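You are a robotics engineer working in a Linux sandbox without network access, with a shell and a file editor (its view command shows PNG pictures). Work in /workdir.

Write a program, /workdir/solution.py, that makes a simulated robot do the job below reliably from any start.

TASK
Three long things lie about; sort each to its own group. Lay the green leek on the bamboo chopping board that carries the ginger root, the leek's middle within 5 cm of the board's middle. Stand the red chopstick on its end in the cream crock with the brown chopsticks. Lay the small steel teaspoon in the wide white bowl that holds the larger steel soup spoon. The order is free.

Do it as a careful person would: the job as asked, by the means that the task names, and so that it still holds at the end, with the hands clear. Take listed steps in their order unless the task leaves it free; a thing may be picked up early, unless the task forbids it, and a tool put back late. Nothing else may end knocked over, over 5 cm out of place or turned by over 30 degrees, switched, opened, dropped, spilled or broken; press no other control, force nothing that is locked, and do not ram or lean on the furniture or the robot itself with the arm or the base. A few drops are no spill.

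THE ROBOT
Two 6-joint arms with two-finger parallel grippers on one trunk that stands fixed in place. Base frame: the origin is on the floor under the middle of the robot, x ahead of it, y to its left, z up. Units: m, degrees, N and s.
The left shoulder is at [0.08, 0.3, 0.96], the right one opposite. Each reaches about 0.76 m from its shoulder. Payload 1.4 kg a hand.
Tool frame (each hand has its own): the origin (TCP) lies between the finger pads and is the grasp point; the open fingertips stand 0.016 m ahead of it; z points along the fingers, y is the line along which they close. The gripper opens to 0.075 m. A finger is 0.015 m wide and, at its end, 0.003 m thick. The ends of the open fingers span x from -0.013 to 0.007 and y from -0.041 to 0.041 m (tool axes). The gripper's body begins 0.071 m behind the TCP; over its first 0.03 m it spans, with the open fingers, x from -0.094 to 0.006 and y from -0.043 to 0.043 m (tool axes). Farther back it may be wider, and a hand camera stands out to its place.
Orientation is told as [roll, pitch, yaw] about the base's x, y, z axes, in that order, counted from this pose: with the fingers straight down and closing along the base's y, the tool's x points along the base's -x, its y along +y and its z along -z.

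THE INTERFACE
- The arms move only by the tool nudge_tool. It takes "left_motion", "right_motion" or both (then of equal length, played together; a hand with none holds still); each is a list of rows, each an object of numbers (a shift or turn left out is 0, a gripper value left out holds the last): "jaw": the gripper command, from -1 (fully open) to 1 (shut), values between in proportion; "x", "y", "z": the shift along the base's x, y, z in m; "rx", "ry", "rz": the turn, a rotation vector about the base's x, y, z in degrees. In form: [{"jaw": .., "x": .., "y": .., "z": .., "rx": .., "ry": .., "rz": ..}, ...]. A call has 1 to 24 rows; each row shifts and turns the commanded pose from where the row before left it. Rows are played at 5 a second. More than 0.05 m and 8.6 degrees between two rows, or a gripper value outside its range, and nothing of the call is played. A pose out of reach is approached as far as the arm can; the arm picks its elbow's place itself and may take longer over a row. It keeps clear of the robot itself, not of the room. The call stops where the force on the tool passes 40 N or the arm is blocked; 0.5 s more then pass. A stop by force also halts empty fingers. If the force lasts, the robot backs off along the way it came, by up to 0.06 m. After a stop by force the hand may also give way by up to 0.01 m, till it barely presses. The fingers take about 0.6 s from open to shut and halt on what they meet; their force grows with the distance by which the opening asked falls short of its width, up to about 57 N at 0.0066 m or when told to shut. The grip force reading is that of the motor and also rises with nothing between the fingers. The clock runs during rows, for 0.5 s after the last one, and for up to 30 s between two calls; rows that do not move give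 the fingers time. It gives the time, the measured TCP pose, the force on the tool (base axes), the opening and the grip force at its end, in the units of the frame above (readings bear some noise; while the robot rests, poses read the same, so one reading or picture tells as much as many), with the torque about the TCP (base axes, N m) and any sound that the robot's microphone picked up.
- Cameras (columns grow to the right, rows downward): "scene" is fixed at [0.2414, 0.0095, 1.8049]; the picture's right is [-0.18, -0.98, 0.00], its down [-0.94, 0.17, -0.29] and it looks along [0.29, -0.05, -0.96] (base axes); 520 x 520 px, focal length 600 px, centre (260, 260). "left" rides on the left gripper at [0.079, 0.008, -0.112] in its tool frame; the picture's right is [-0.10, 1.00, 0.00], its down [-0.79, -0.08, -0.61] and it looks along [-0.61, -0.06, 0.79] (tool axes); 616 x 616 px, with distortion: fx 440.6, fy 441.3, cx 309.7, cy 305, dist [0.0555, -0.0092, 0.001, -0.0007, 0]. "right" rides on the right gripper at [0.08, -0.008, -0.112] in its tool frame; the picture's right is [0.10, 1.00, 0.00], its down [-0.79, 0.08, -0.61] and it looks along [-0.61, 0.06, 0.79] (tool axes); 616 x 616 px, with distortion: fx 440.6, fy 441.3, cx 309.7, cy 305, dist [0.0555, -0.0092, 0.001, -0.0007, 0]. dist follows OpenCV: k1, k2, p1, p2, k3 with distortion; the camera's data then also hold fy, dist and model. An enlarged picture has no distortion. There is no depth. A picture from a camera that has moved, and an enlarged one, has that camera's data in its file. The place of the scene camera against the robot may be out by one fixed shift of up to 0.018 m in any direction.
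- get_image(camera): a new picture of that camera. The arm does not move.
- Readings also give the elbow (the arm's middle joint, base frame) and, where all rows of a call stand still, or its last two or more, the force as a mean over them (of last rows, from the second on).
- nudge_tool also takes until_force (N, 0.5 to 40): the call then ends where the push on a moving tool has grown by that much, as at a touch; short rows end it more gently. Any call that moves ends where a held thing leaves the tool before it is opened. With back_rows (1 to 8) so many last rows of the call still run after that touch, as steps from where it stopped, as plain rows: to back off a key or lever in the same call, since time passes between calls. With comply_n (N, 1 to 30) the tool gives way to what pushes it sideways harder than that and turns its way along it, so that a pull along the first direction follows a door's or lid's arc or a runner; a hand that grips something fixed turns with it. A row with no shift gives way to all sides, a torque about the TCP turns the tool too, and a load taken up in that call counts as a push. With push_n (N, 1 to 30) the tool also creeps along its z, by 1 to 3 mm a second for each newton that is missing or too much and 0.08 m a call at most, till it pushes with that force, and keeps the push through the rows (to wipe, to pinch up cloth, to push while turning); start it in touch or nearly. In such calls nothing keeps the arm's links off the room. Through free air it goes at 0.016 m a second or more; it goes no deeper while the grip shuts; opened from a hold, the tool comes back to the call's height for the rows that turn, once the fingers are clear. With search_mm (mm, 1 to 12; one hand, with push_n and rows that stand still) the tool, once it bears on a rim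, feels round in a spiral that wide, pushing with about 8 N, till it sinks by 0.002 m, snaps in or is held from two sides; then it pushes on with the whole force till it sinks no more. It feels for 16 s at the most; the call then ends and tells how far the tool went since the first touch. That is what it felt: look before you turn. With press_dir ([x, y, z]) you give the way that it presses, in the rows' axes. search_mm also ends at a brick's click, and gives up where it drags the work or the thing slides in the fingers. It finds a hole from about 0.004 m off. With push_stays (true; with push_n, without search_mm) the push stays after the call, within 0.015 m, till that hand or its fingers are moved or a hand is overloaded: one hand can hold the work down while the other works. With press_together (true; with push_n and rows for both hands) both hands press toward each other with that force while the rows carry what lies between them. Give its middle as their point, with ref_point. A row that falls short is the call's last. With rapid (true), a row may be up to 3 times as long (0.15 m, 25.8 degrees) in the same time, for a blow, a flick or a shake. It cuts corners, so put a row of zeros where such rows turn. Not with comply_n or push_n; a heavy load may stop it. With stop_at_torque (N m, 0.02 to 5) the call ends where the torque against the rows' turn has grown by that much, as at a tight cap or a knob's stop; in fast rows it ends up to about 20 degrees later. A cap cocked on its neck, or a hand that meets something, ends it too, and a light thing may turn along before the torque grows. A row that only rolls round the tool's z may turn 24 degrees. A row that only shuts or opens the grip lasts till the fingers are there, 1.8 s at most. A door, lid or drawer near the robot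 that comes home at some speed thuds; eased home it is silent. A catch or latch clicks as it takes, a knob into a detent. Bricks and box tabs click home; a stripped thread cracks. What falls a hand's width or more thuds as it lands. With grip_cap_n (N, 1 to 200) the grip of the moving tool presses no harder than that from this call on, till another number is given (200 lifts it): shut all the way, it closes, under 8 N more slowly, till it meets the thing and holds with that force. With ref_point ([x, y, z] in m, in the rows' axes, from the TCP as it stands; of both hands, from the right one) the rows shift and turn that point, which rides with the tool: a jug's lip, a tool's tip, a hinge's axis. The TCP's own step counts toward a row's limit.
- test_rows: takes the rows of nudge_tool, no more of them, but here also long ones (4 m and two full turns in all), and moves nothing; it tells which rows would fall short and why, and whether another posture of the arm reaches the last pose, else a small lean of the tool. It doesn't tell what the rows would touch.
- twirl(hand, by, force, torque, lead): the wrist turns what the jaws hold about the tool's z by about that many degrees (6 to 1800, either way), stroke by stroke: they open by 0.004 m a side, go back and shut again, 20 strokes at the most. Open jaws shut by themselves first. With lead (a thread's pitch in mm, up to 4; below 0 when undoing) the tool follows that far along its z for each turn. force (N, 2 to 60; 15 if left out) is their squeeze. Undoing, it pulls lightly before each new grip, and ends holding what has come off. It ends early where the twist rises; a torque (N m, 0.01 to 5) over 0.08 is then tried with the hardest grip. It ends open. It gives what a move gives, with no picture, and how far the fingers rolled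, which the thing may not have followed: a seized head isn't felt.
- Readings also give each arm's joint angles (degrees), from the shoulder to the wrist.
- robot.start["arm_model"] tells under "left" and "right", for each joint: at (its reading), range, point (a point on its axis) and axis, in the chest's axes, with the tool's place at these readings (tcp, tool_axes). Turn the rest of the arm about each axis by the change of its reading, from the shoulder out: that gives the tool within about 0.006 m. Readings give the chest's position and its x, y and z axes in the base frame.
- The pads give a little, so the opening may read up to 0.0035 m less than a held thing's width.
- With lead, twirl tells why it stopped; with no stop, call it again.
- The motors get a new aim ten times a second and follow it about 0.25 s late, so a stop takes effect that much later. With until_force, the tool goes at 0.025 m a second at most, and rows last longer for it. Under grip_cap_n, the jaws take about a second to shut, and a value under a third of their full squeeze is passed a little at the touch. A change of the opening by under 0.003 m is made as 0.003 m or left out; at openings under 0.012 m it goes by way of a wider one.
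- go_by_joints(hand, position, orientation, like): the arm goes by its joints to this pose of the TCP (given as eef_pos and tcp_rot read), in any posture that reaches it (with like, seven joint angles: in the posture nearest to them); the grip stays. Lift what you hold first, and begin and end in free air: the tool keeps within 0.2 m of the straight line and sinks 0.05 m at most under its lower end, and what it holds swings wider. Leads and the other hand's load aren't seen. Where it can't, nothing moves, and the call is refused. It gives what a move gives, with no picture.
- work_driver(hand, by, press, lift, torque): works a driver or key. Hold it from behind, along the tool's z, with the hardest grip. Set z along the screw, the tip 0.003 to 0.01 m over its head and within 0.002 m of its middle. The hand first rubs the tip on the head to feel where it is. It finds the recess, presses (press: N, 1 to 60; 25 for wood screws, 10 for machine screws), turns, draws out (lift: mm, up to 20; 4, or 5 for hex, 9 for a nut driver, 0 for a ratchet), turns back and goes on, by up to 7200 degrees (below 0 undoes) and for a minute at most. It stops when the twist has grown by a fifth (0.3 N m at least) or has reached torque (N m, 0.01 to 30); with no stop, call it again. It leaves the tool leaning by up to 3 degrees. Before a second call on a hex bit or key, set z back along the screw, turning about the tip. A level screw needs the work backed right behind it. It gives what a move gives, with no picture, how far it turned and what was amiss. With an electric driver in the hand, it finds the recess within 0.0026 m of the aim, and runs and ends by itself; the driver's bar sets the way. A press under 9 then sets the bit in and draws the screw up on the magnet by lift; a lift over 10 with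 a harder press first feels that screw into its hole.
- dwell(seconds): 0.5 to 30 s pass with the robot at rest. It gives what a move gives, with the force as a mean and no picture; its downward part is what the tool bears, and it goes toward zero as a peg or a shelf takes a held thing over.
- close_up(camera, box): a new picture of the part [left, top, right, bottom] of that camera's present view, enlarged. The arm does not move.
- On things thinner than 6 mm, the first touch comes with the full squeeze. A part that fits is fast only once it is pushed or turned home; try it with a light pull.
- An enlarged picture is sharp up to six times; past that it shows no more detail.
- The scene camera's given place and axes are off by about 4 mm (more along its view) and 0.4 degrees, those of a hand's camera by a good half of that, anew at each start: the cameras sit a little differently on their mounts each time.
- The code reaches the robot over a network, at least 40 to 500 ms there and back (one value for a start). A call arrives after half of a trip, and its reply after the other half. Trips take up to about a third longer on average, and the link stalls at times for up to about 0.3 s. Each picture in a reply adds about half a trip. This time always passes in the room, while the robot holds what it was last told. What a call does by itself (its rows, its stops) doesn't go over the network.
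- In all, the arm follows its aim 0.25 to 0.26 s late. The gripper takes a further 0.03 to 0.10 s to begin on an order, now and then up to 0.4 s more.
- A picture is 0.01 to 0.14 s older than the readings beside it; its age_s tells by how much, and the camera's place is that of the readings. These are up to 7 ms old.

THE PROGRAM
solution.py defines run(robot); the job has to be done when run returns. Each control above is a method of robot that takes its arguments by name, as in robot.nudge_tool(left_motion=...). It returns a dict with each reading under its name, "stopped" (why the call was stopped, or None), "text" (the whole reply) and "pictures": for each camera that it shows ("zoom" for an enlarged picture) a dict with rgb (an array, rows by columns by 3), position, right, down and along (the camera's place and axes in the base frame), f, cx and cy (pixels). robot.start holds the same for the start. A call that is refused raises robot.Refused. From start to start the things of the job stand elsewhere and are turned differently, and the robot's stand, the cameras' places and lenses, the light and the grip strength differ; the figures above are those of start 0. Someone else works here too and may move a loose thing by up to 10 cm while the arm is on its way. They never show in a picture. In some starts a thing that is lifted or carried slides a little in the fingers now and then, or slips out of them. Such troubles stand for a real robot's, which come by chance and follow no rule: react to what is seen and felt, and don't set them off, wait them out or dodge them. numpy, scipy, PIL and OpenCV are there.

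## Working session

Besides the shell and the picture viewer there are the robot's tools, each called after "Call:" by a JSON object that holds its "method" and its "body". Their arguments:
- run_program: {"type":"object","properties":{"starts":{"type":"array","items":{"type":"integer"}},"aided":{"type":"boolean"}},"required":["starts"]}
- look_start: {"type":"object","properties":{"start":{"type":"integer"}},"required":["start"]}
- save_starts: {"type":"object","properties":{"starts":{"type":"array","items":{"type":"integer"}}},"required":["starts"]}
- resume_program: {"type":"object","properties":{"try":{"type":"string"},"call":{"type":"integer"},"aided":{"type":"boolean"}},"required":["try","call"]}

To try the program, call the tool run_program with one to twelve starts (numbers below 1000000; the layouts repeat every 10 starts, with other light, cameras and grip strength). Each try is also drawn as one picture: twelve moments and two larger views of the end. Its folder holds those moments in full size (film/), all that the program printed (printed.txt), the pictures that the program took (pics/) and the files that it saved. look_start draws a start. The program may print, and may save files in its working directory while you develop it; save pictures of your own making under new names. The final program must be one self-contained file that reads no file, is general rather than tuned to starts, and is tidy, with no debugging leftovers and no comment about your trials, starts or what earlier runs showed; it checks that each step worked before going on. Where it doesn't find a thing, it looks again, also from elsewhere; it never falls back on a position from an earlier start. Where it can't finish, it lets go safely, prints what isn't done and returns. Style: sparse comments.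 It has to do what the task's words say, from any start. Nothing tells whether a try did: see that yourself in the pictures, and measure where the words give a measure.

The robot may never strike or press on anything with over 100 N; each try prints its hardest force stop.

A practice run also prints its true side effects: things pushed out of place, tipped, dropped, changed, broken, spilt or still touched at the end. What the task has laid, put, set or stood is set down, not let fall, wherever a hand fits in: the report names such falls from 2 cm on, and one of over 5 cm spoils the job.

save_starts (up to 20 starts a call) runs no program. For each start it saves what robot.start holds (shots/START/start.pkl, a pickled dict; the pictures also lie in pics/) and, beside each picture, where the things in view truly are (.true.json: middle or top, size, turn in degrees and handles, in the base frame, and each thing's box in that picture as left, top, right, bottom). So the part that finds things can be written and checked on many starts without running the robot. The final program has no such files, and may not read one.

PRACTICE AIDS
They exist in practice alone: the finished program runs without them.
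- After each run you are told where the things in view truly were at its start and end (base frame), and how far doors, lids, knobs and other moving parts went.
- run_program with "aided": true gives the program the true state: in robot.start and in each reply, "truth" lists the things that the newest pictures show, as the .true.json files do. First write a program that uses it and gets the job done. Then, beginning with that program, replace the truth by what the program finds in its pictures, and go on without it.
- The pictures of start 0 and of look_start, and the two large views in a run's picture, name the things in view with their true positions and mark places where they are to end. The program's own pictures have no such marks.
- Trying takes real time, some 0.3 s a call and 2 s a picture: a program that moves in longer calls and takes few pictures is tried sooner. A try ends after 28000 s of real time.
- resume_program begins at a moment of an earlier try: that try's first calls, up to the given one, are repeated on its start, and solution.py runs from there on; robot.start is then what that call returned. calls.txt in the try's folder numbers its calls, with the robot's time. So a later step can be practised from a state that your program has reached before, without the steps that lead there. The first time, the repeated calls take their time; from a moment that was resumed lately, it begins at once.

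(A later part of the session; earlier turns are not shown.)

```bash
cd /workdir; python3 - <<'E'
import pickle, json, numpy as np
names=['crock','large soup bowl','scrap of leek skin','garlic bulb']
T={}
for s in range(20):
    T[s]={}
    for c in ['left','right','scene']:
        for t in json.load(open(f'shots/{s}/pics/000_{c}.true.json'))['things']: T[s][t['name']]=t
for n in names:
    print(n)
    for s in range(20):
        t=T[s].get(n)
        if t: print('  ',s,t)
E
python3 - <<'E'
import pickle, numpy as np
from PIL import Image
for g,ss in enumerate([range(8,12),range(12,16),range(16,20)]):
    W=Image.new('RGB',(1560,1560))
    for i,s in enumerate(ss):
        d=pickle.load(open(f'/workdir/shots/{s}/start.pkl','rb'))
        im=Image.fromarray(d['pictures']['scene']['rgb']).resize((780,780),Image.LANCZOS)
        W.paste(im,((i%2)*780,(i//2)*780))
    W.save(f'/workdir/v/sc{g+2}.png')
E
```

```text
crock
   1 {'name': 'crock', 'top': [0.67, 0.01, 0.81], 'size': [0.062, 0.062], 'yaw': -90.0}
   3 {'name': 'crock', 'top': [0.72, 0.01, 0.81], 'size': [0.062, 0.062], 'yaw': -90.0}
   4 {'name': 'crock', 'top': [0.67, -0.09, 0.81], 'size': [0.062, 0.062], 'yaw': -90.0}
   5 {'name': 'crock', 'top': [0.67, -0.04, 0.81], 'size': [0.062, 0.062], 'yaw': -90.0}
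   8 {'name': 'crock', 'top': [0.67, 0.01, 0.81], 'size': [0.062, 0.062], 'yaw': -90.0}
   11 {'name': 'crock', 'top': [0.67, 0.01, 0.81], 'size': [0.062, 0.062], 'yaw': -90.0}
   13 {'name': 'crock', 'top': [0.72, 0.01, 0.81], 'size': [0.062, 0.062], 'yaw': -90.0}
   14 {'name': 'crock', 'top': [0.67, -0.09, 0.81], 'size': [0.062, 0.062], 'yaw': -90.0}
   15 {'name': 'crock', 'top': [0.67, -0.04, 0.81], 'size': [0.062, 0.062], 'yaw': -90.0}
   16 {'name': 'crock', 'top': [0.67, -0.04, 0.81], 'size': [0.062, 0.062], 'yaw': -90.0}
   17 {'name': 'crock', 'top': [0.67, -0.09, 0.81], 'size': [0.062, 0.062], 'yaw': -90.0}
   18 {'name': 'crock', 'top': [0.67, 0.01, 0.81], 'size': [0.062, 0.062], 'yaw': -90.0}
large soup bowl
   8 {'name': 'large soup bowl', 'centre': [0.759, 0.226, 0.855], 'size': [0.163, 0.163, 0.08], 'yaw': 60.0, 'tilt': 2, 'foot_top_z': [0.812, 0.898], 'box': [108, 16, 198, 107]}
   11 {'name': 'large soup bowl', 'centre': [0.759, 0.226, 0.855], 'size': [0.163, 0.163, 0.08], 'yaw': 60.0, 'tilt': 2, 'foot_top_z': [0.812, 0.898], 'box': [204, 494, 287, 520]}
   18 {'name': 'large soup bowl', 'centre': [0.759, 0.226, 0.855], 'size': [0.163, 0.163, 0.08], 'yaw': 60.0, 'tilt': 2, 'foot_top_z': [0.812, 0.898], 'box': [358, 33, 454, 124]}
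scrap of leek skin
   3 {'name': 'scrap of leek skin', 'centre': [0.34, 0.223, 0.801], 'size': [0.008, 0.005, 0.003], 'yaw': -85.0, 'tilt': 0, 'foot_top_z': [0.8, 0.803]}
   9 {'name': 'scrap of leek skin', 'centre': [0.34, 0.173, 0.801], 'size': [0.008, 0.005, 0.003], 'yaw': -85.0, 'tilt': 0, 'foot_top_z': [0.8, 0.803]}
   13 {'name': 'scrap of leek skin', 'centre': [0.34, 0.223, 0.801], 'size': [0.008, 0.005, 0.003], 'yaw': -85.0, 'tilt': 0, 'foot_top_z': [0.8, 0.803]}
   19 {'name': 'scrap of leek skin', 'centre': [0.34, 0.173, 0.801], 'size': [0.008, 0.005, 0.003], 'yaw': -85.0, 'tilt': 0, 'foot_top_z': [0.8, 0.803]}
garlic bulb
   1 {'name': 'garlic bulb', 'centre': [0.585, -0.485, 0.826], 'size': [0.056, 0.056, 0.051], 'yaw': -70.0, 'tilt': 0, 'foot_top_z': [0.8, 0.851], 'box': [62, 473, 92, 505]}
   3 {'name': 'garlic bulb', 'centre': [0.635, -0.485, 0.826], 'size': [0.056, 0.056, 0.051], 'yaw': -70.0, 'tilt': 0, 'foot_top_z': [0.8, 0.851], 'box': [138, 16, 166, 44]}
   13 {'name': 'garlic bulb', 'centre': [0.635, -0.485, 0.826], 'size': [0.056, 0.056, 0.051], 'yaw': -70.0, 'tilt': 0, 'foot_top_z': [0.8, 0.851], 'box': [98, 88, 122, 110]}
```

Call:
{"method": "look_start", "body": {"start": 4}}

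```text
time: 0.0
left_eef_pos: [0.3936, 0.2994, 0.8886]
left_tcp_rot: [-0.3, 0.9, -0.2]
left_wrist_force: [-0.4, 0.0, 0.0]
left_wrist_torque: [-0.01, -0.01, -0.01]
left_grip_width: 0.075
left_gripper_force: 0.1
left_joint angles: [0.0, 26.7, 0.0, 92.7, 61.5, 89.7, -0.2]
left_elbow: [0.1988, 0.3002, 1.1961]
right_eef_pos: [0.2999, -0.2442, 0.8844]
right_tcp_rot: [0.3, -0.2, 0.0]
right_wrist_force: [-0.3, 0.5, 0.1]
right_wrist_torque: [0.0, -0.02, 0.03]
right_grip_width: 0.075
right_gripper_force: 0.0
right_joint angles: [10.9, 7.6, 0.0, 118.7, 53.4, 89.7, 10.9]
right_elbow: [0.1139, -0.2899, 1.222]
chest position: [0.0, -0.0003, 0.9601]
chest axes: [[1.0, 0.0, 0.0], [0.0, 1.0, 0.0], [0.0, 0.0, 1.0]]
pictures: runs/002_start4/pics/000_scene.png, runs/002_start4/pics/000_right.png, runs/002_start4/pics/000_left.png
```

View /workdir/runs/002_start4/pics/000_scene.png

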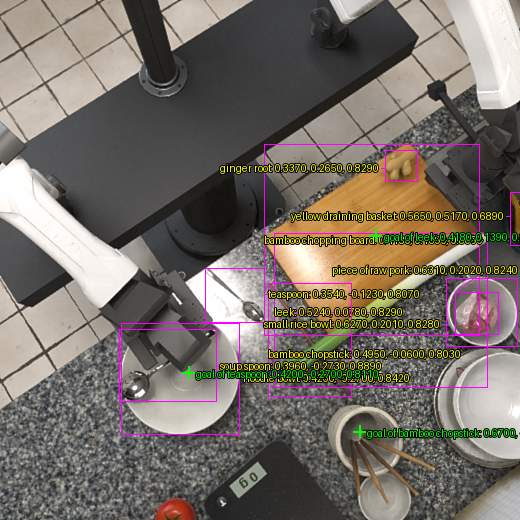

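View /workdir/v/sc3.png

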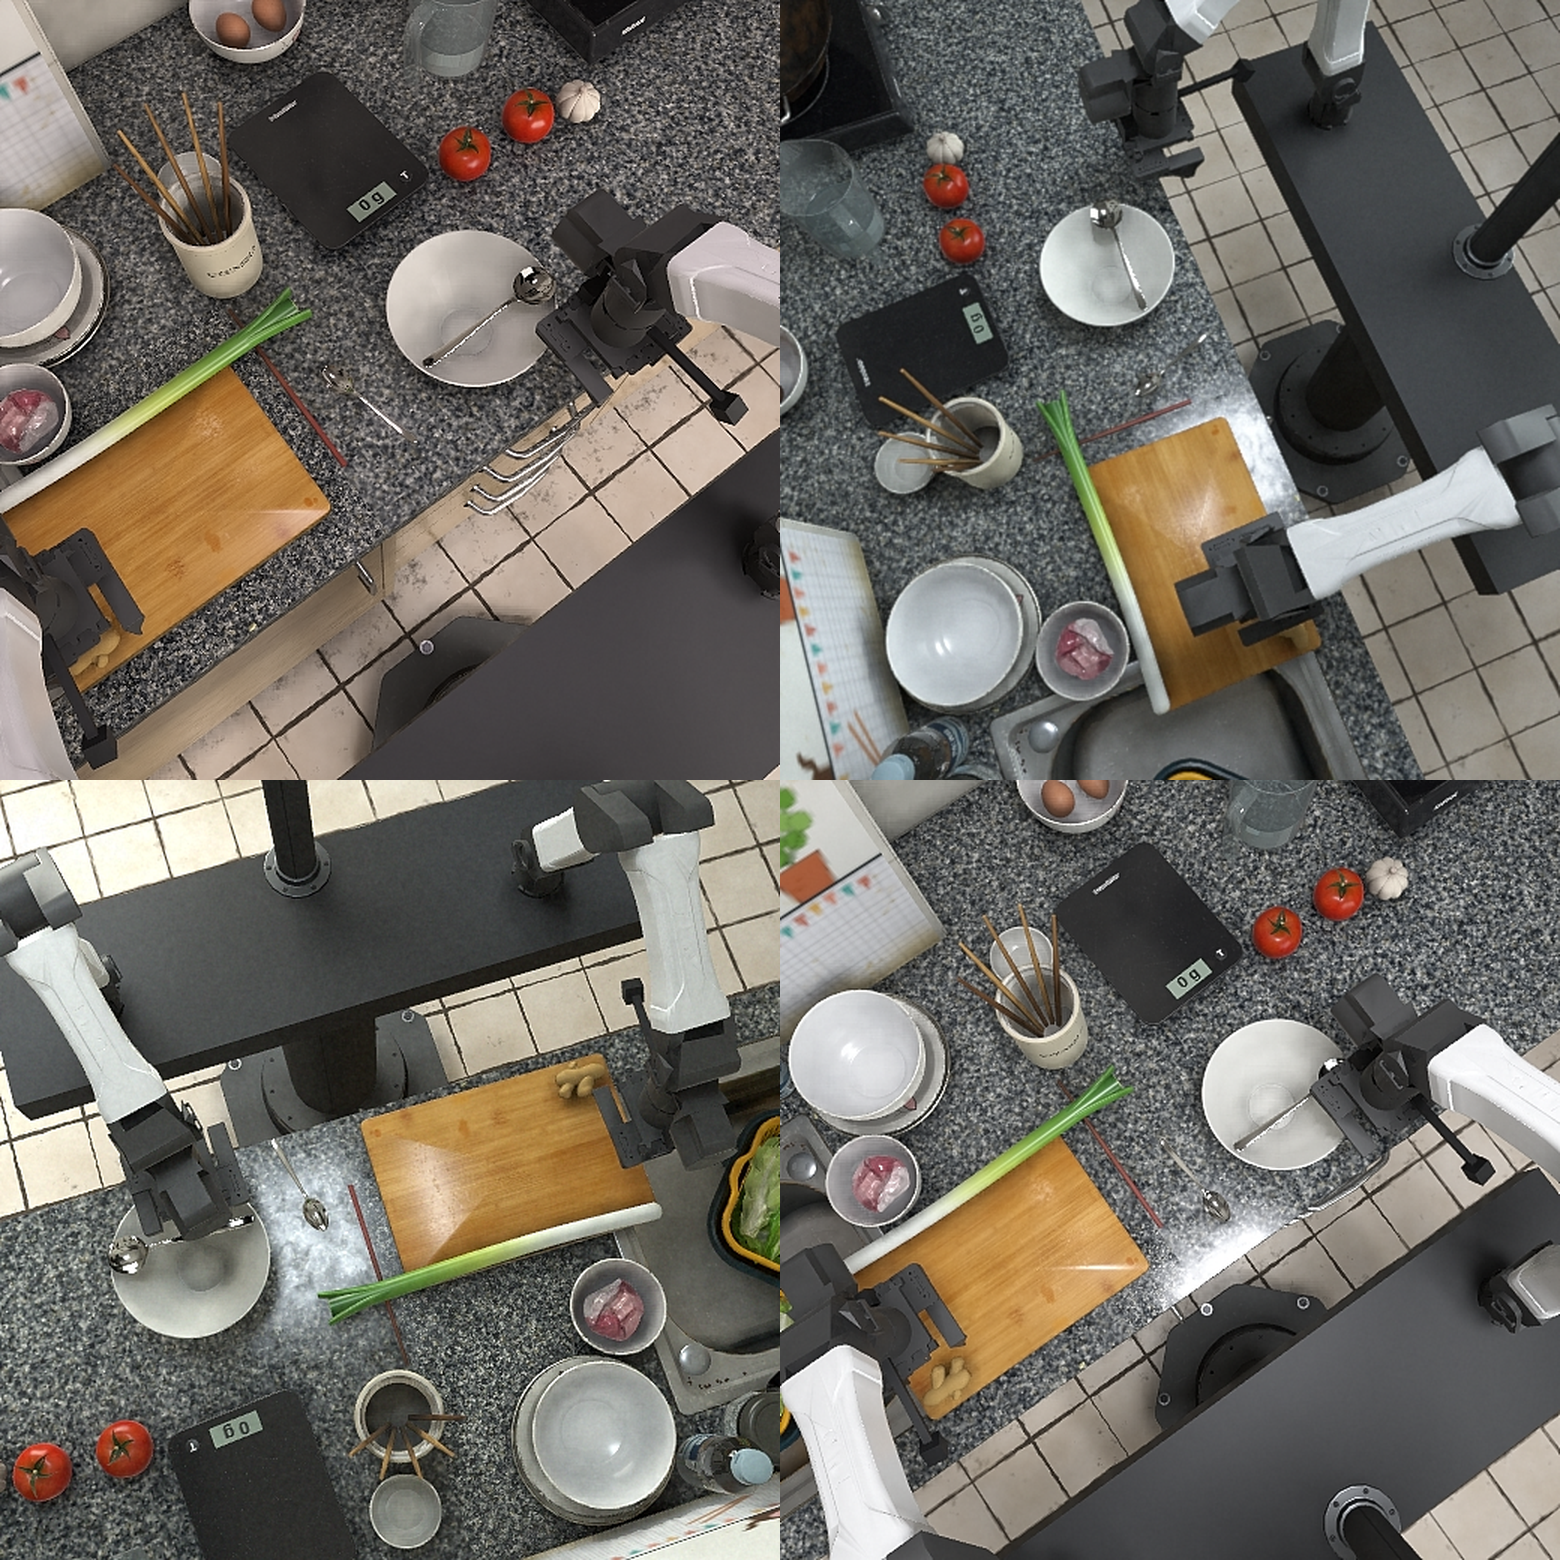

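```bash
cd /workdir; cat > solution.py <<'E'
import numpy as np, pickle, time
def run(robot):
    log=[]
    def rec(tag,r):
        print('==',tag, r.get('stopped'), list(r.get('pictures',{}).keys())); print(r['text']); log.append((tag,r))
    print([a for a in dir(robot) if not a.startswith('_')])
    print(robot.start.keys())
    r=robot.nudge_tool(left_motion=[{'z':0.04}]*4,right_motion=[{'z':0.04}]*4); rec('up',r)
    for b in ([190,40,320,170],[190,120,320,250],[220,230,350,360],[320,200,450,330]):
        r=robot.close_up(camera='scene',box=b); rec('zoom',r)
    r=robot.test_rows(right_motion=[{'x':0.5}]); print(r)
    r=robot.nudge_tool(right_motion=[{'x':0.02,'y':0.04}]*6); rec('mv',r)
    r=robot.get_image(camera='right'); rec('img',r)
    r=robot.dwell(seconds=1); rec('dwell',r)
    pickle.dump(log,open('log.pkl','wb'))
E
```

```text
(no output)
```

Call:
{"method": "run_program", "body": {"starts": [0], "aided": true}}

```text
start 0: the program ran to its end; ended at 5 s after 9 calls; force stops 0; side effects: none; picture: runs/003_start0/film.png
truly, at the start (base frame, m): leek middle [0.611, 0.136, 0.829], turned -90.0 degrees; bamboo chopping board middle [0.504, 0.195, 0.809], turned -90.0 degrees; bamboo chopstick middle [0.545, -0.01, 0.803], turned 0.0 degrees; teaspoon middle [0.475, -0.069, 0.807], turned -155.0 degrees; noodle bowl middle [0.47, -0.22, 0.842], turned -90.0 degrees; ginger root middle [0.42, 0.32, 0.829], turned -90.0 degrees; soup spoon middle [0.446, -0.223, 0.889], turned -91.0 degrees; small rice bowl middle [0.677, 0.251, 0.828], turned -110.0 degrees; piece of raw pork middle [0.681, 0.252, 0.824]; top drawer middle [0.568, -0.272, 0.678], slid to 0.0 (shut 0.0, open 0.475); lettuce leaf middle [0.58, 0.533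, 0.714], turned 138.0 degrees; tomato middle [0.656, -0.363, 0.826]; lettuce leaf middle [0.591, 0.542, 0.684], turned -43.0 degrees; kitchen scale tare button middle [0.678, -0.286, 0.819], slid to -0.0 (shut 0.0, open 0.002); lettuce leaf middle [0.614, 0.567, 0.714], turned -43.0 degrees; tomato middle [0.652, -0.462, 0.826]
truly, at the end (base frame, m): leek middle [0.611, 0.136, 0.829], turned -90.0 degrees; bamboo chopping board middle [0.504, 0.195, 0.809], turned -90.0 degrees; bamboo chopstick middle [0.545, -0.01, 0.803], turned 0.0 degrees; teaspoon middle [0.475, -0.069, 0.807], turned -155.0 degrees; noodle bowl middle [0.47, -0.22, 0.842], turned -90.0 degrees; soup spoon middle [0.446, -0.223, 0.889], turned -91.0 degrees; ginger root middle [0.42, 0.32, 0.829], turned -90.0 degrees; small rice bowl middle [0.677, 0.251, 0.828], turned -110.0 degrees; piece of raw pork middle [0.681, 0.252, 0.824]; tomato middle [0.656, -0.363, 0.826]; kitchen scale tare button middle [0.678, -0.286, 0.819], slid to -0.0 (shut 0.0, open 0.002); lettuce leaf middle [0.58, 0.533, 0.714], turned 138.0 degrees; top drawer middle [0.568, -0.272, 0.678], slid to 0.0 (shut 0.0, open 0.475); tomato middle [0.652, -0.462, 0.826]; bamboo chopstick middle [0.733, -0.077, 0.928], turned -70.0 degrees
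truly, parts that move: top drawer slides from 0 (shut) to 475 (open) mm: 0 at the start, 0 to 0 on the way, 0 at the end; kitchen scale tare button slides from 0 (shut) to 2 (open) mm: -0 at the start, -0 to -0 on the way, -0 at the end
0.641, -0.391, 0.826]], 'top_z': 0.852}, {'name': 'lettuce leaf', 'centre': [0.58, 0.533, 0.714], 'size': [0.146, 0.046, 0.018], 'yaw': 138.0, 'tilt': 0, 'foot_top_z': [0.705, 0.723]}, {'name': 'kitchen scale tare button', 'centre': [0.678, -0.286, 0.819], 'handles': [[0.678, -0.286, 0.821]], 'moves': 'slides', 'axis': [0.0, 0.0, -1.0], 'now': -0.0, 'shut_open': [0.0, 0.002]}, {'name': 'tomato', 'centre': [0.652, -0.462, 0.826], 'corners': [[0.682, -0.45, 0.822], [0.64, -0.432, 0.826], [0.621, -0.474, 0.825], [0.666, -0.492, 0.824]], 'top_z': 0.853}, {'name': 'top drawer', 'centre': [0.568, -0.272, 0.678], 'handles': [[0.32, -0.272, 0.694]], 'moves': 'slides', 'axis': [-1.0, 0.0, 0.0], 'now': 0.0, 'shut_open': [0.0, 0.475]}], 'pictures': {}}
== mv None []
time: 2.9
left_eef_pos: [0.397, 0.2978, 1.0098]
left_tcp_rot: [-0.4, -0.4, -0.6]
left_wrist_force: [-2.5, 0.2, -2.3]
left_wrist_torque: [-0.01, -0.07, 0.01]
left_grip_width: 0.075
left_gripper_force: 0.1
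left_joint angles: [0.2, 25.2, 0.0, 66.7, 87.7, 89.6, -0.4]
left_elbow: [0.1929, 0.299, 1.199]
right_eef_pos: [0.3349, -0.2386, 1.0314]
right_tcp_rot: [0.8, -0.9, 0.6]
right_wrist_force: [-4.4, -0.8, -2.3]
right_wrist_torque: [0.01, -0.07, 0.04]
right_grip_width: 0.075
right_gripper_force: 0.0
right_joint angles: [10.7, 11.9, 0.0, 79.5, 87.6, 89.4, 10.1]
right_elbow: [0.133, -0.2861, 1.2178]
right hand out of reach, approached as far as the arm can: row 2 (row 2: joint 4 at its end (1 is at the shoulder); short by 0.023 m and 0.0 degrees)
right joints allow a turn about the tool's z of: [110.0, -130.0]
chest position: [0.0, 0.0, 0.9601]
chest axes: [[1.0, 0.0, 0.0], [0.0, 1.0, 0.0], [0.0, 0.0, 1.0]]
== img None ['right']
taken
== dwell None []
time: 4.6
left_eef_pos: [0.397, 0.2977, 1.0098]
left_tcp_rot: [-0.4, -0.4, -0.6]
left_wrist_force: [-4.0, -0.2, -1.9]
left_mean force: [-3.65, -0.34, -2.0]
left_wrist_torque: [-0.01, -0.03, 0.03]
left_grip_width: 0.075
left_gripper_force: 0.0
left_joint angles: [0.2, 25.2, 0.0, 66.7, 87.7, 89.6, -0.4]
left_elbow: [0.1929, 0.299, 1.199]
right_eef_pos: [0.335, -0.2386, 1.0314]
right_tcp_rot: [0.8, -0.9, 0.6]
right_wrist_force: [-4.6, -1.5, -2.8]
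right_mean force: [-4.04, -0.99, -2.45]
right_wrist_torque: [0.05, -0.08, 0.02]
right_grip_width: 0.075
right_gripper_force: 0.0
right_joint angles: [10.7, 11.9, 0.0, 79.5, 87.6, 89.4, 10.0]
right_elbow: [0.133, -0.2861, 1.2178]
chest position: [0.0, 0.0, 0.9601]
chest axes: [[1.0, 0.0, 0.0], [0.0, 1.0, 0.0], [0.0, 0.0, 1.0]]
```

```bash
cd /workdir; ls -R runs/003_start0 | head -60; cat runs/003_start0/calls.txt; cut -c1-600 runs/003_start0/printed.txt | head -80
```

```text
runs/003_start0:
calls.txt
film
film.png
log.pkl
pics
printed.txt
solution.py

runs/003_start0/film:
00_0s.png
01_0s.png
02_0s.png
03_0s.png
04_0s.png
05_0s.png
06_5s.png
07_5s.png
08_5s.png
09_5s.png
10_5s.png
11_5s.png

runs/003_start0/pics:
000_left.json
000_left.png
000_right.json
000_right.png
000_scene.json
000_scene.png
002_zoom.json
002_zoom.png
003_zoom.json
003_zoom.png
004_zoom.json
004_zoom.png
005_zoom.json
005_zoom.png
008_right.json
008_right.png
1 1.4 s nudge_tool
2 1.5 s close_up
3 1.6 s close_up
4 1.7 s close_up
5 1.8 s close_up
6 1.9 s test_rows
7 2.9 s nudge_tool
8 3.0 s get_image
9 4.6 s dwell
['Refused', 'start']
dict_keys(['stopped', 'text', 'time', 'left_eef_pos', 'left_tcp_rot', 'left_wrist_force', 'left_wrist_torque', 'left_grip_width', 'left_gripper_force', 'left_joint angles', 'left_elbow', 'right_eef_pos', 'right_tcp_rot', 'right_wrist_force', 'right_wrist_torque', 'right_grip_width', 'right_gripper_force', 'right_joint angles', 'right_elbow', 'chest position', 'chest axes', 'truth', 'pictures', 'arm_model'])
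== up None []
time: 1.4
left_eef_pos: [0.397, 0.2977, 1.0097]
left_tcp_rot: [-0.4, -0.4, -0.6]
left_wrist_force: [-3.4, -0.9, -2.4]
left_wrist_torque: [0.04, -0.03, 0.03]
left_grip_width: 0.075
left_gripper_force: 0.1
left_joint angles: [0.2, 25.2, 0.0, 66.7, 87.6, 89.6, -0.4]
left_elbow: [0.1929, 0.299, 1.199]
left hand out of reach, approached as far as the arm can: row 4 (row 4: joint 4 at its end (1 is at the shoulder); short by 0.037 m and 0.0 degrees)
right_eef_pos: [0.3059, -0.2986, 1.0339]
right_tcp_rot: [0.5, -0.4, 0.4]
right_wrist_force: [-3.9, 0.9, -2.3]
right_wrist_torque: [0.01, -0.03, 0.0]
right_grip_width: 0.075
right_gripper_force: 0.0
right_joint angles: [0.1, 4.6, 0.0, 87.4, 87.6, 89.5, -0.3]
right_elbow: [0.101, -0.3002, 1.223]
right hand out of reach, approached as far as the arm can: row 4 (row 4: joint 4 at its end (1 is at the shoulder); short by 0.011 m and 0.0 degrees)
left joints allow a turn about the tool's z of: [120.0, -120.0]
right joints allow a turn about the tool's z of: [120.0, -120.0]
chest position: [0.0, 0.0, 0.9601]
chest axes: [[1.0, 0.0, 0.0], [0.0, 1.0, 0.0], [0.0, 0.0, 1.0]]
== zoom None ['zoom']
4.00 times; it has an f, cx and cy of its own
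== zoom None ['zoom']
4.00 times; it has an f, cx and cy of its own
== zoom None ['zoom']
4.00 times; it has an f, cx and cy of its own
== zoom None ['zoom']
4.00 times; it has an f, cx and cy of its own
{'stopped': None, 'text': 'right hand would fall short: row 1 (row 1: joint 4 at its end (1 is at the shoulder); short by 0.475 m and 0.0 degrees; no clear posture reaches the last pose from here)', 'right hand would fall short': 'row 1 (row 1: joint 4 at its end (1 is at the shoulder); short by 0.475 m and 0.0 degrees; no clear posture reaches the last pose from here)', 'truth': [{'name': 'leek', 'centre': [0.611, 0.136, 0.829], 'size': [0.436, 0.044, 0.023], 'yaw': -90.0, 'tilt': 0, 'foot_top_z': [0.818, 0.841]}, {'name': 'bamboo chopping board', 'centre': [0.504, 0.195, 0.809], 'size': [0.3
== mv None []
time: 2.9
left_eef_pos: [0.397, 0.2978, 1.0098]
left_tcp_rot: [-0.4, -0.4, -0.6]
left_wrist_force: [-2.5, 0.2, -2.3]
left_wrist_torque: [-0.01, -0.07, 0.01]
left_grip_width: 0.075
left_gripper_force: 0.1
left_joint angles: [0.2, 25.2, 0.0, 66.7, 87.7, 89.6, -0.4]
left_elbow: [0.1929, 0.299, 1.199]
right_eef_pos: [0.3349, -0.2386, 1.0314]
right_tcp_rot: [0.8, -0.9, 0.6]
right_wrist_force: [-4.4, -0.8, -2.3]
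right_wrist_torque: [0.01, -0.07, 0.04]
right_grip_width: 0.075
right_gripper_force: 0.0
right_joint angles: [10.7, 11.9, 0.0, 79.5, 87.6, 89.4, 10.1]
right_elbow: [0.133, -0.2861, 1.2178]
right hand out of reach, approached as far as the arm can: row 2 (row 2: joint 4 at its end (1 is at the shoulder); short by 0.023 m and 0.0 degrees)
right joints allow a turn about the tool's z of: [110.0, -130.0]
chest position: [0.0, 0.0, 0.9601]
chest axes: [[1.0, 0.0, 0.0], [0.0, 1.0, 0.0], [0.0, 0.0, 1.0]]
== img None ['right']
taken
== dwell None []
time: 4.6
left_eef_pos: [0.397, 0.2977, 1.0098]
left_tcp_rot: [-0.4, -0.4, -0.6]
left_wrist_force: [-4.0, -0.2, -1.9]
left_mean force: [-3.65, -0.34, -2.0]
left_wrist_torque: [-0.01, -0.03, 0.03]
left_grip_width: 0.075
left_gripper_force: 0.0
left_joint angles: [0.2, 25.2, 0.0, 66.7, 87.7, 89.6, -0.4]
left_elbow: [0.1929, 0.299, 1.199]
right_eef_pos: [0.335, -0.2386, 1.0314]
right_tcp_rot: [0.8, -0.9, 0.6]
right_wrist_force: [-4.6, -1.5, -2.8]
right_mean force: [-4.04, -0.99, -2.45]
right_wrist_torque: [0.05, -0.08, 0.02]
right_grip_width: 0.075
right_gripper_force: 0.0
right_joint angles: [10.7, 11.9, 0.0, 79.5, 87.6, 89.4, 10.0]
right_elbow: [0.133, -0.2861, 1.2178]
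chest position: [0.0, 0.0, 0.9601]
```

View /workdir/runs/003_start0/film.png

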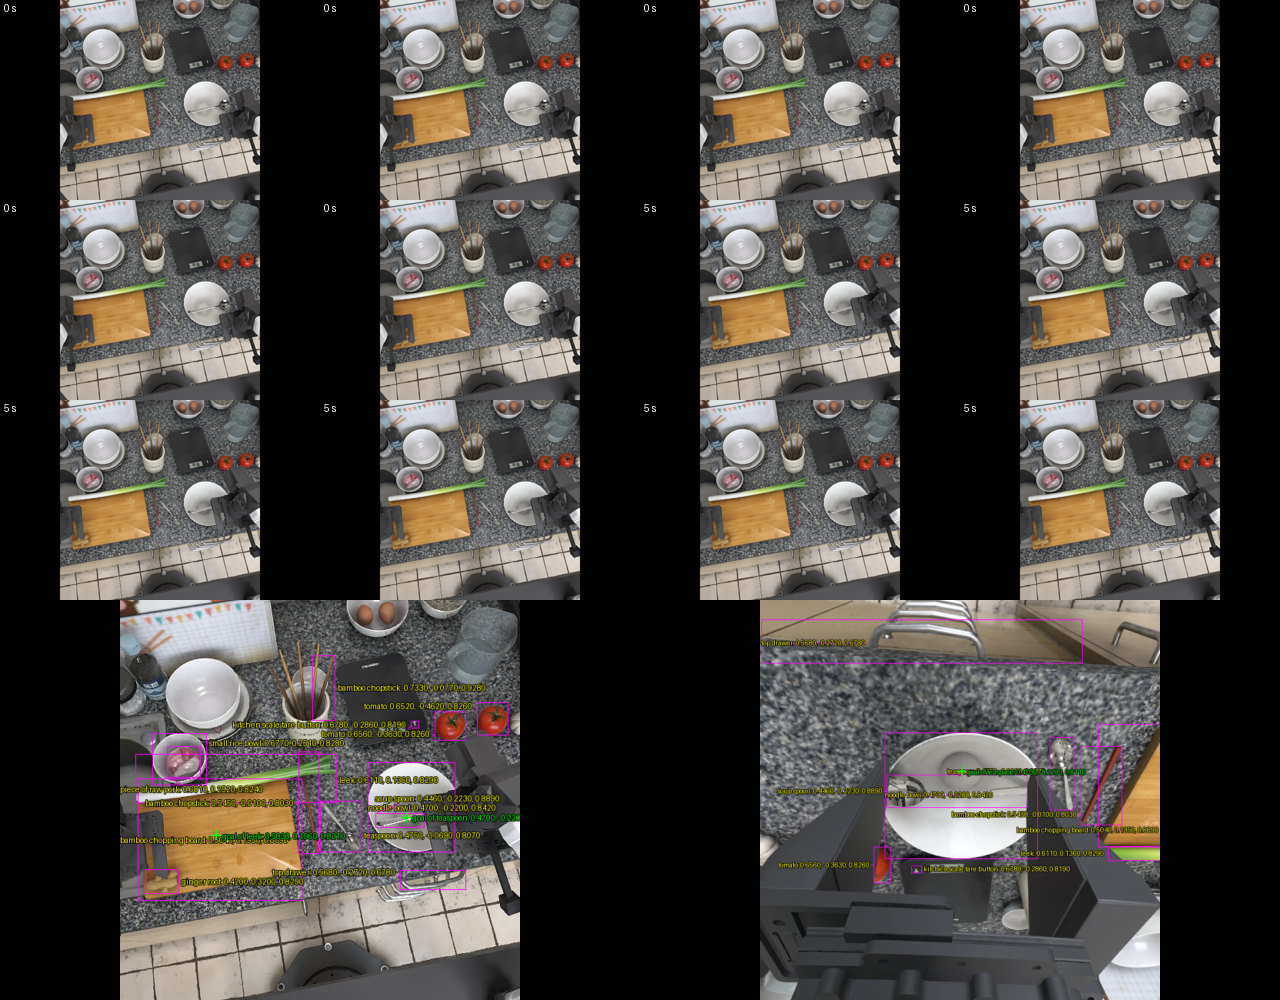

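```bash
cd /workdir; cat runs/003_start0/pics/002_zoom.json; python3 - <<'E'
from PIL import Image
ims=[Image.open(f'runs/003_start0/pics/00{i}_zoom.png') for i in (2,3,4,5)]
print([i.size for i in ims])
W=Image.new('RGB',(1560,1560))
for i,im in enumerate(ims): W.paste(im.resize((780,780),Image.LANCZOS),((i%2)*780,(i//2)*780))
W.save('v/z.png')
E
```

```text
{"position": [0.2414, 0.0095, 1.8049], "right": [-0.18, -0.9837, 0.0], "down": [-0.9404, 0.172, -0.2933], "along": [0.2885, -0.0528, -0.956], "f": 2398.6, "cx": 280.0, "cy": 880.0, "age_s": 0.053}[(520, 520), (520, 520), (520, 520), (520, 520)]
```

View /workdir/v/z.png

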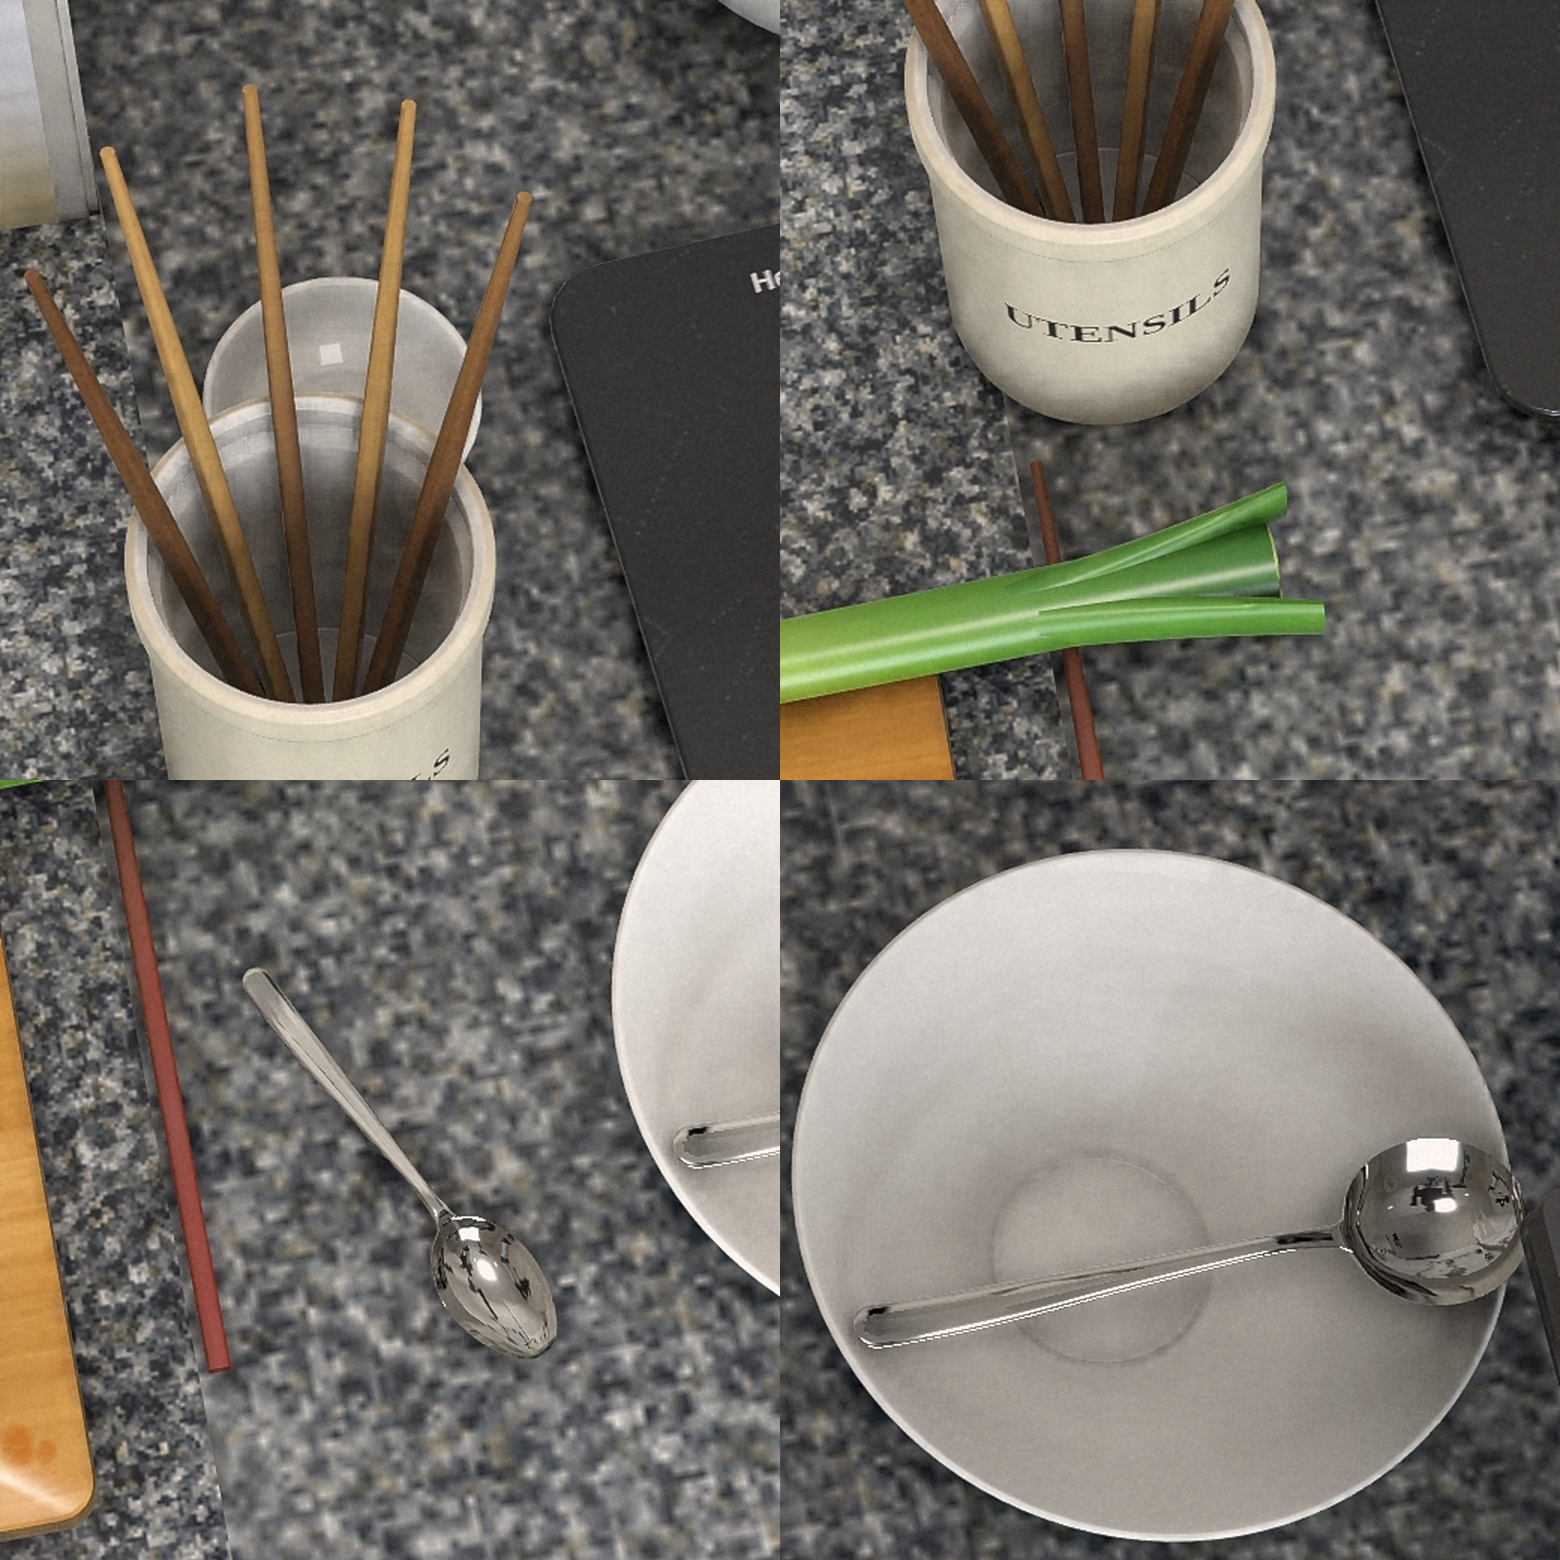

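View /workdir/runs/003_start0/pics/008_right.png

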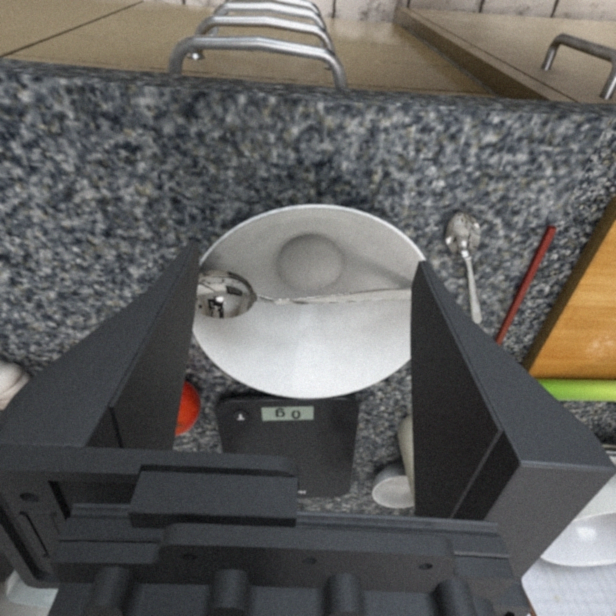

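```bash
mkdir -p /workdir/dev; cd /workdir/dev; cat > kin.py <<'E'
import numpy as np
from scipy.spatial.transform import Rotation as Rot
R0=np.diag([-1.,1.,-1.])
def rv(v): return Rot.from_rotvec(v).as_matrix()
def rpy2R(a): return Rot.from_euler('xyz',a,degrees=True).as_matrix()@R0
def R2rpy(R): return Rot.from_matrix(R@R0.T).as_euler('xyz',degrees=True)
IDX=[0,1,3,4,5,6]
class Kin:
    def __init__(s,start,hand):
        m=start['arm_model'][hand]; c=np.array(start['chest position'])
        s.at=np.radians(np.array(m['at'])[IDX]); s.lim=np.radians(np.array(m['range'])[IDX])
        s.pt=np.array(m['point'])[IDX]+c; s.ax=np.array(m['axis'])[IDX]; s.ax/=np.linalg.norm(s.ax,axis=1)[:,None]
        s.tcp=np.array(m['tcp'])+c; s.R=Rot.from_matrix(np.array(m['tool_axes']).T).as_matrix()
    def fk(s,q,full=False):
        R=np.eye(3);t=np.zeros(3);P=[];A=[]
        for p,a,d in zip(s.pt,s.ax,q-s.at):
            P.append(R@p+t);A.append(R@a)
            Q=rv(a*d); t=t+R@(p-Q@p); R=R@Q
        if full: return R@s.tcp+t,R@s.R,np.array(P),np.array(A)
        return R@s.tcp+t,R@s.R
    def ik(s,p,R,q=None,n=60):
        q=s.at.copy() if q is None else q.copy()
        for i in range(n):
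            pp,RR,P,A=s.fk(q,True)
            e=np.r_[p-pp,0.2*Rot.from_matrix(R@RR.T).as_rotvec()]
            if np.linalg.norm(e)<1e-4: break
            J=np.vstack([np.cross(A,pp-P).T,0.2*A.T])
            d=J.T@np.linalg.solve(J@J.T+1e-4*np.eye(6),e)
            q=np.clip(q+d*min(1,0.4/np.abs(d).max()),s.lim[:,0],s.lim[:,1])
        return q,np.linalg.norm(e)
def pose(yaw,tilt,side=0):
    return Rot.from_euler('ZYX',[yaw,-tilt,side],degrees=True).as_matrix()@R0
E
python3 - <<'E'
import pickle,numpy as np
from kin import *
np.set_printoptions(precision=3,suppress=True,linewidth=200)
st=pickle.load(open('../shots/0/start.pkl','rb'))
log=pickle.load(open('../runs/003_start0/log.pkl','rb'))
K={h:Kin(st,h) for h in('left','right')}
for tag,r in log:
    if 'right_eef_pos' in r:
        for h in K:
            p,R=K[h].fk(np.radians(np.array(r[h+'_joint angles'])[IDX]))
            print(tag,h,p-r[h+'_eef_pos'],R2rpy(R)-r[h+'_tcp_rot'])
print(log[0][1].keys())
def show(h,p,yaw,tilts):
    out=[]
    for t in tilts:
        q,e=K[h].ik(np.array(p),pose(yaw,t))
        if e<5e-4: out.append((t,np.degrees(q).round(0).tolist()))
    print(h,p,yaw,out[0] if out else None,out[-1] if out else None)
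T=range(-20,121,5)
for x in (0.40,0.45,0.5,0.55,0.6): show('right',[x,-0.01,0.816],0,T)
for x in (0.40,0.45,0.5,0.55,0.6): show('right',[x,-0.01,0.90],0,T)
for z in (0.95,1.0,1.05,1.1,1.15):
    show('right',[0.70,-0.04,z],22,T)
    show('right',[0.70,0.01,z],25,T)
show('left',[0.611,0.136,0.83],-90,T);show('left',[0.611,0.136,0.83],90,T)
E
```

```text
up left [0. 0. 0.] [ 0.005 -0.097 -0.   ]
up right [-0.  0.  0.] [-0.002 -0.001 -0.004]
mv left [-0.  0.  0.] [ 0.005  0.003 -0.   ]
mv right [0. 0. 0.] [-0.034  0.022 -0.005]
dwell left [-0.  0.  0.] [ 0.005  0.003 -0.   ]
dwell right [0. 0. 0.] [-0.035  0.021  0.096]
dict_keys(['stopped', 'text', 'time', 'left_eef_pos', 'left_tcp_rot', 'left_wrist_force', 'left_wrist_torque', 'left_grip_width', 'left_gripper_force', 'left_joint angles', 'left_elbow', 'left hand out of reach, approached as far as the arm can', 'right_eef_pos', 'right_tcp_rot', 'right_wrist_force', 'right_wrist_torque', 'right_grip_width', 'right_gripper_force', 'right_joint angles', 'right_elbow', 'right hand out of reach, approached as far as the arm can', "left joints allow a turn about the tool's z of", "right joints allow a turn about the tool's z of", 'chest position', 'chest axes', 'truth', 'pictures'])
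right [0.4, -0.01, 0.816] 0 (-10, [35.0, 67.0, 41.0, 80.0, 84.0, 35.0]) (85, [58.0, 49.0, 134.0, -83.0, 148.0, 8.0])
right [0.45, -0.01, 0.816] 0 (0, [34.0, 71.0, 30.0, 79.0, 90.0, 34.0]) (85, [52.0, 51.0, 127.0, -79.0, 142.0, 6.0])
right [0.5, -0.01, 0.816] 0 (15, [33.0, 65.0, 42.0, 61.0, 98.0, 33.0]) (90, [47.0, 58.0, 117.0, -85.0, 137.0, -0.0])
right [0.55, -0.01, 0.816] 0 (25, [32.0, 67.0, 38.0, 53.0, 103.0, 30.0]) (95, [42.0, 66.0, 105.0, -88.0, 132.0, -5.0])
right [0.6, -0.01, 0.816] 0 (35, [31.0, 72.0, 32.0, 45.0, 107.0, 26.0]) (100, [38.0, 74.0, 91.0, -87.0, 128.0, -8.0])
right [0.4, -0.01, 0.9] 0 (0, [37.0, 53.0, 47.0, 81.0, 90.0, 37.0]) (90, [59.0, 34.0, 137.0, -82.0, 149.0, -0.0])
right [0.45, -0.01, 0.9] 0 (10, [36.0, 55.0, 41.0, 76.0, 96.0, 35.0]) (90, [52.0, 37.0, 130.0, -77.0, 142.0, -0.0])
right [0.5, -0.01, 0.9] 0 (20, [34.0, 58.0, 36.0, 69.0, 101.0, 33.0]) (95, [47.0, 46.0, 121.0, -84.0, 137.0, -5.0])
right [0.55, -0.01, 0.9] 0 (30, [33.0, 61.0, 33.0, 60.0, 106.0, 29.0]) (100, [42.0, 54.0, 110.0, -87.0, 132.0, -9.0])
right [0.6, -0.01, 0.9] 0 (40, [32.0, 64.0, 30.0, 50.0, 110.0, 25.0]) (105, [38.0, 62.0, 96.0, -88.0, 127.0, -12.0])
right [0.7, -0.04, 0.95] 22 (60, [22.0, 62.0, 36.0, 22.0, 90.0, 0.0]) (120, [22.0, 73.0, 72.0, -86.0, 90.0, -0.0])
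right [0.7, 0.01, 0.95] 25 (65, [26.0, 66.0, 33.0, 16.0, 91.0, 0.0]) (120, [26.0, 77.0, 63.0, -80.0, 91.0, -1.0])
right [0.7, -0.04, 1.0] 22 (65, [22.0, 57.0, 38.0, 20.0, 90.0, 0.0]) (120, [22.0, 65.0, 76.0, -81.0, 90.0, -0.0])
right [0.7, 0.01, 1.0] 25 (70, [26.0, 61.0, 35.0, 14.0, 91.0, 0.0]) (120, [26.0, 70.0, 66.0, -76.0, 91.0, -1.0])
right [0.7, -0.04, 1.05] 22 (70, [22.0, 54.0, 36.0, 20.0, 90.0, 0.0]) (120, [22.0, 58.0, 77.0, -75.0, 90.0, -0.0])
right [0.7, 0.01, 1.05] 25 (75, [26.0, 58.0, 33.0, 14.0, 91.0, 0.0]) (120, [26.0, 63.0, 67.0, -70.0, 91.0, -1.0])
right [0.7, -0.04, 1.1] 22 (75, [22.0, 54.0, 28.0, 22.0, 90.0, 0.0]) (120, [22.0, 53.0, 75.0, -68.0, 90.0, -0.0])
right [0.7, 0.01, 1.1] 25 (80, [26.0, 59.0, 25.0, 16.0, 91.0, 0.0]) (120, [26.0, 58.0, 66.0, -63.0, 91.0, -1.0])
right [0.7, -0.04, 1.15] 22 (85, [22.0, 47.0, 39.0, 9.0, 90.0, 0.0]) (120, [22.0, 48.0, 71.0, -59.0, 90.0, -0.0])
right [0.7, 0.01, 1.15] 25 (90, [26.0, 52.0, 35.0, 3.0, 91.0, -0.0]) (120, [26.0, 54.0, 61.0, -55.0, 91.0, -1.0])
left [0.611, 0.136, 0.83] -90 None None
left [0.611, 0.136, 0.83] 90 None None
```

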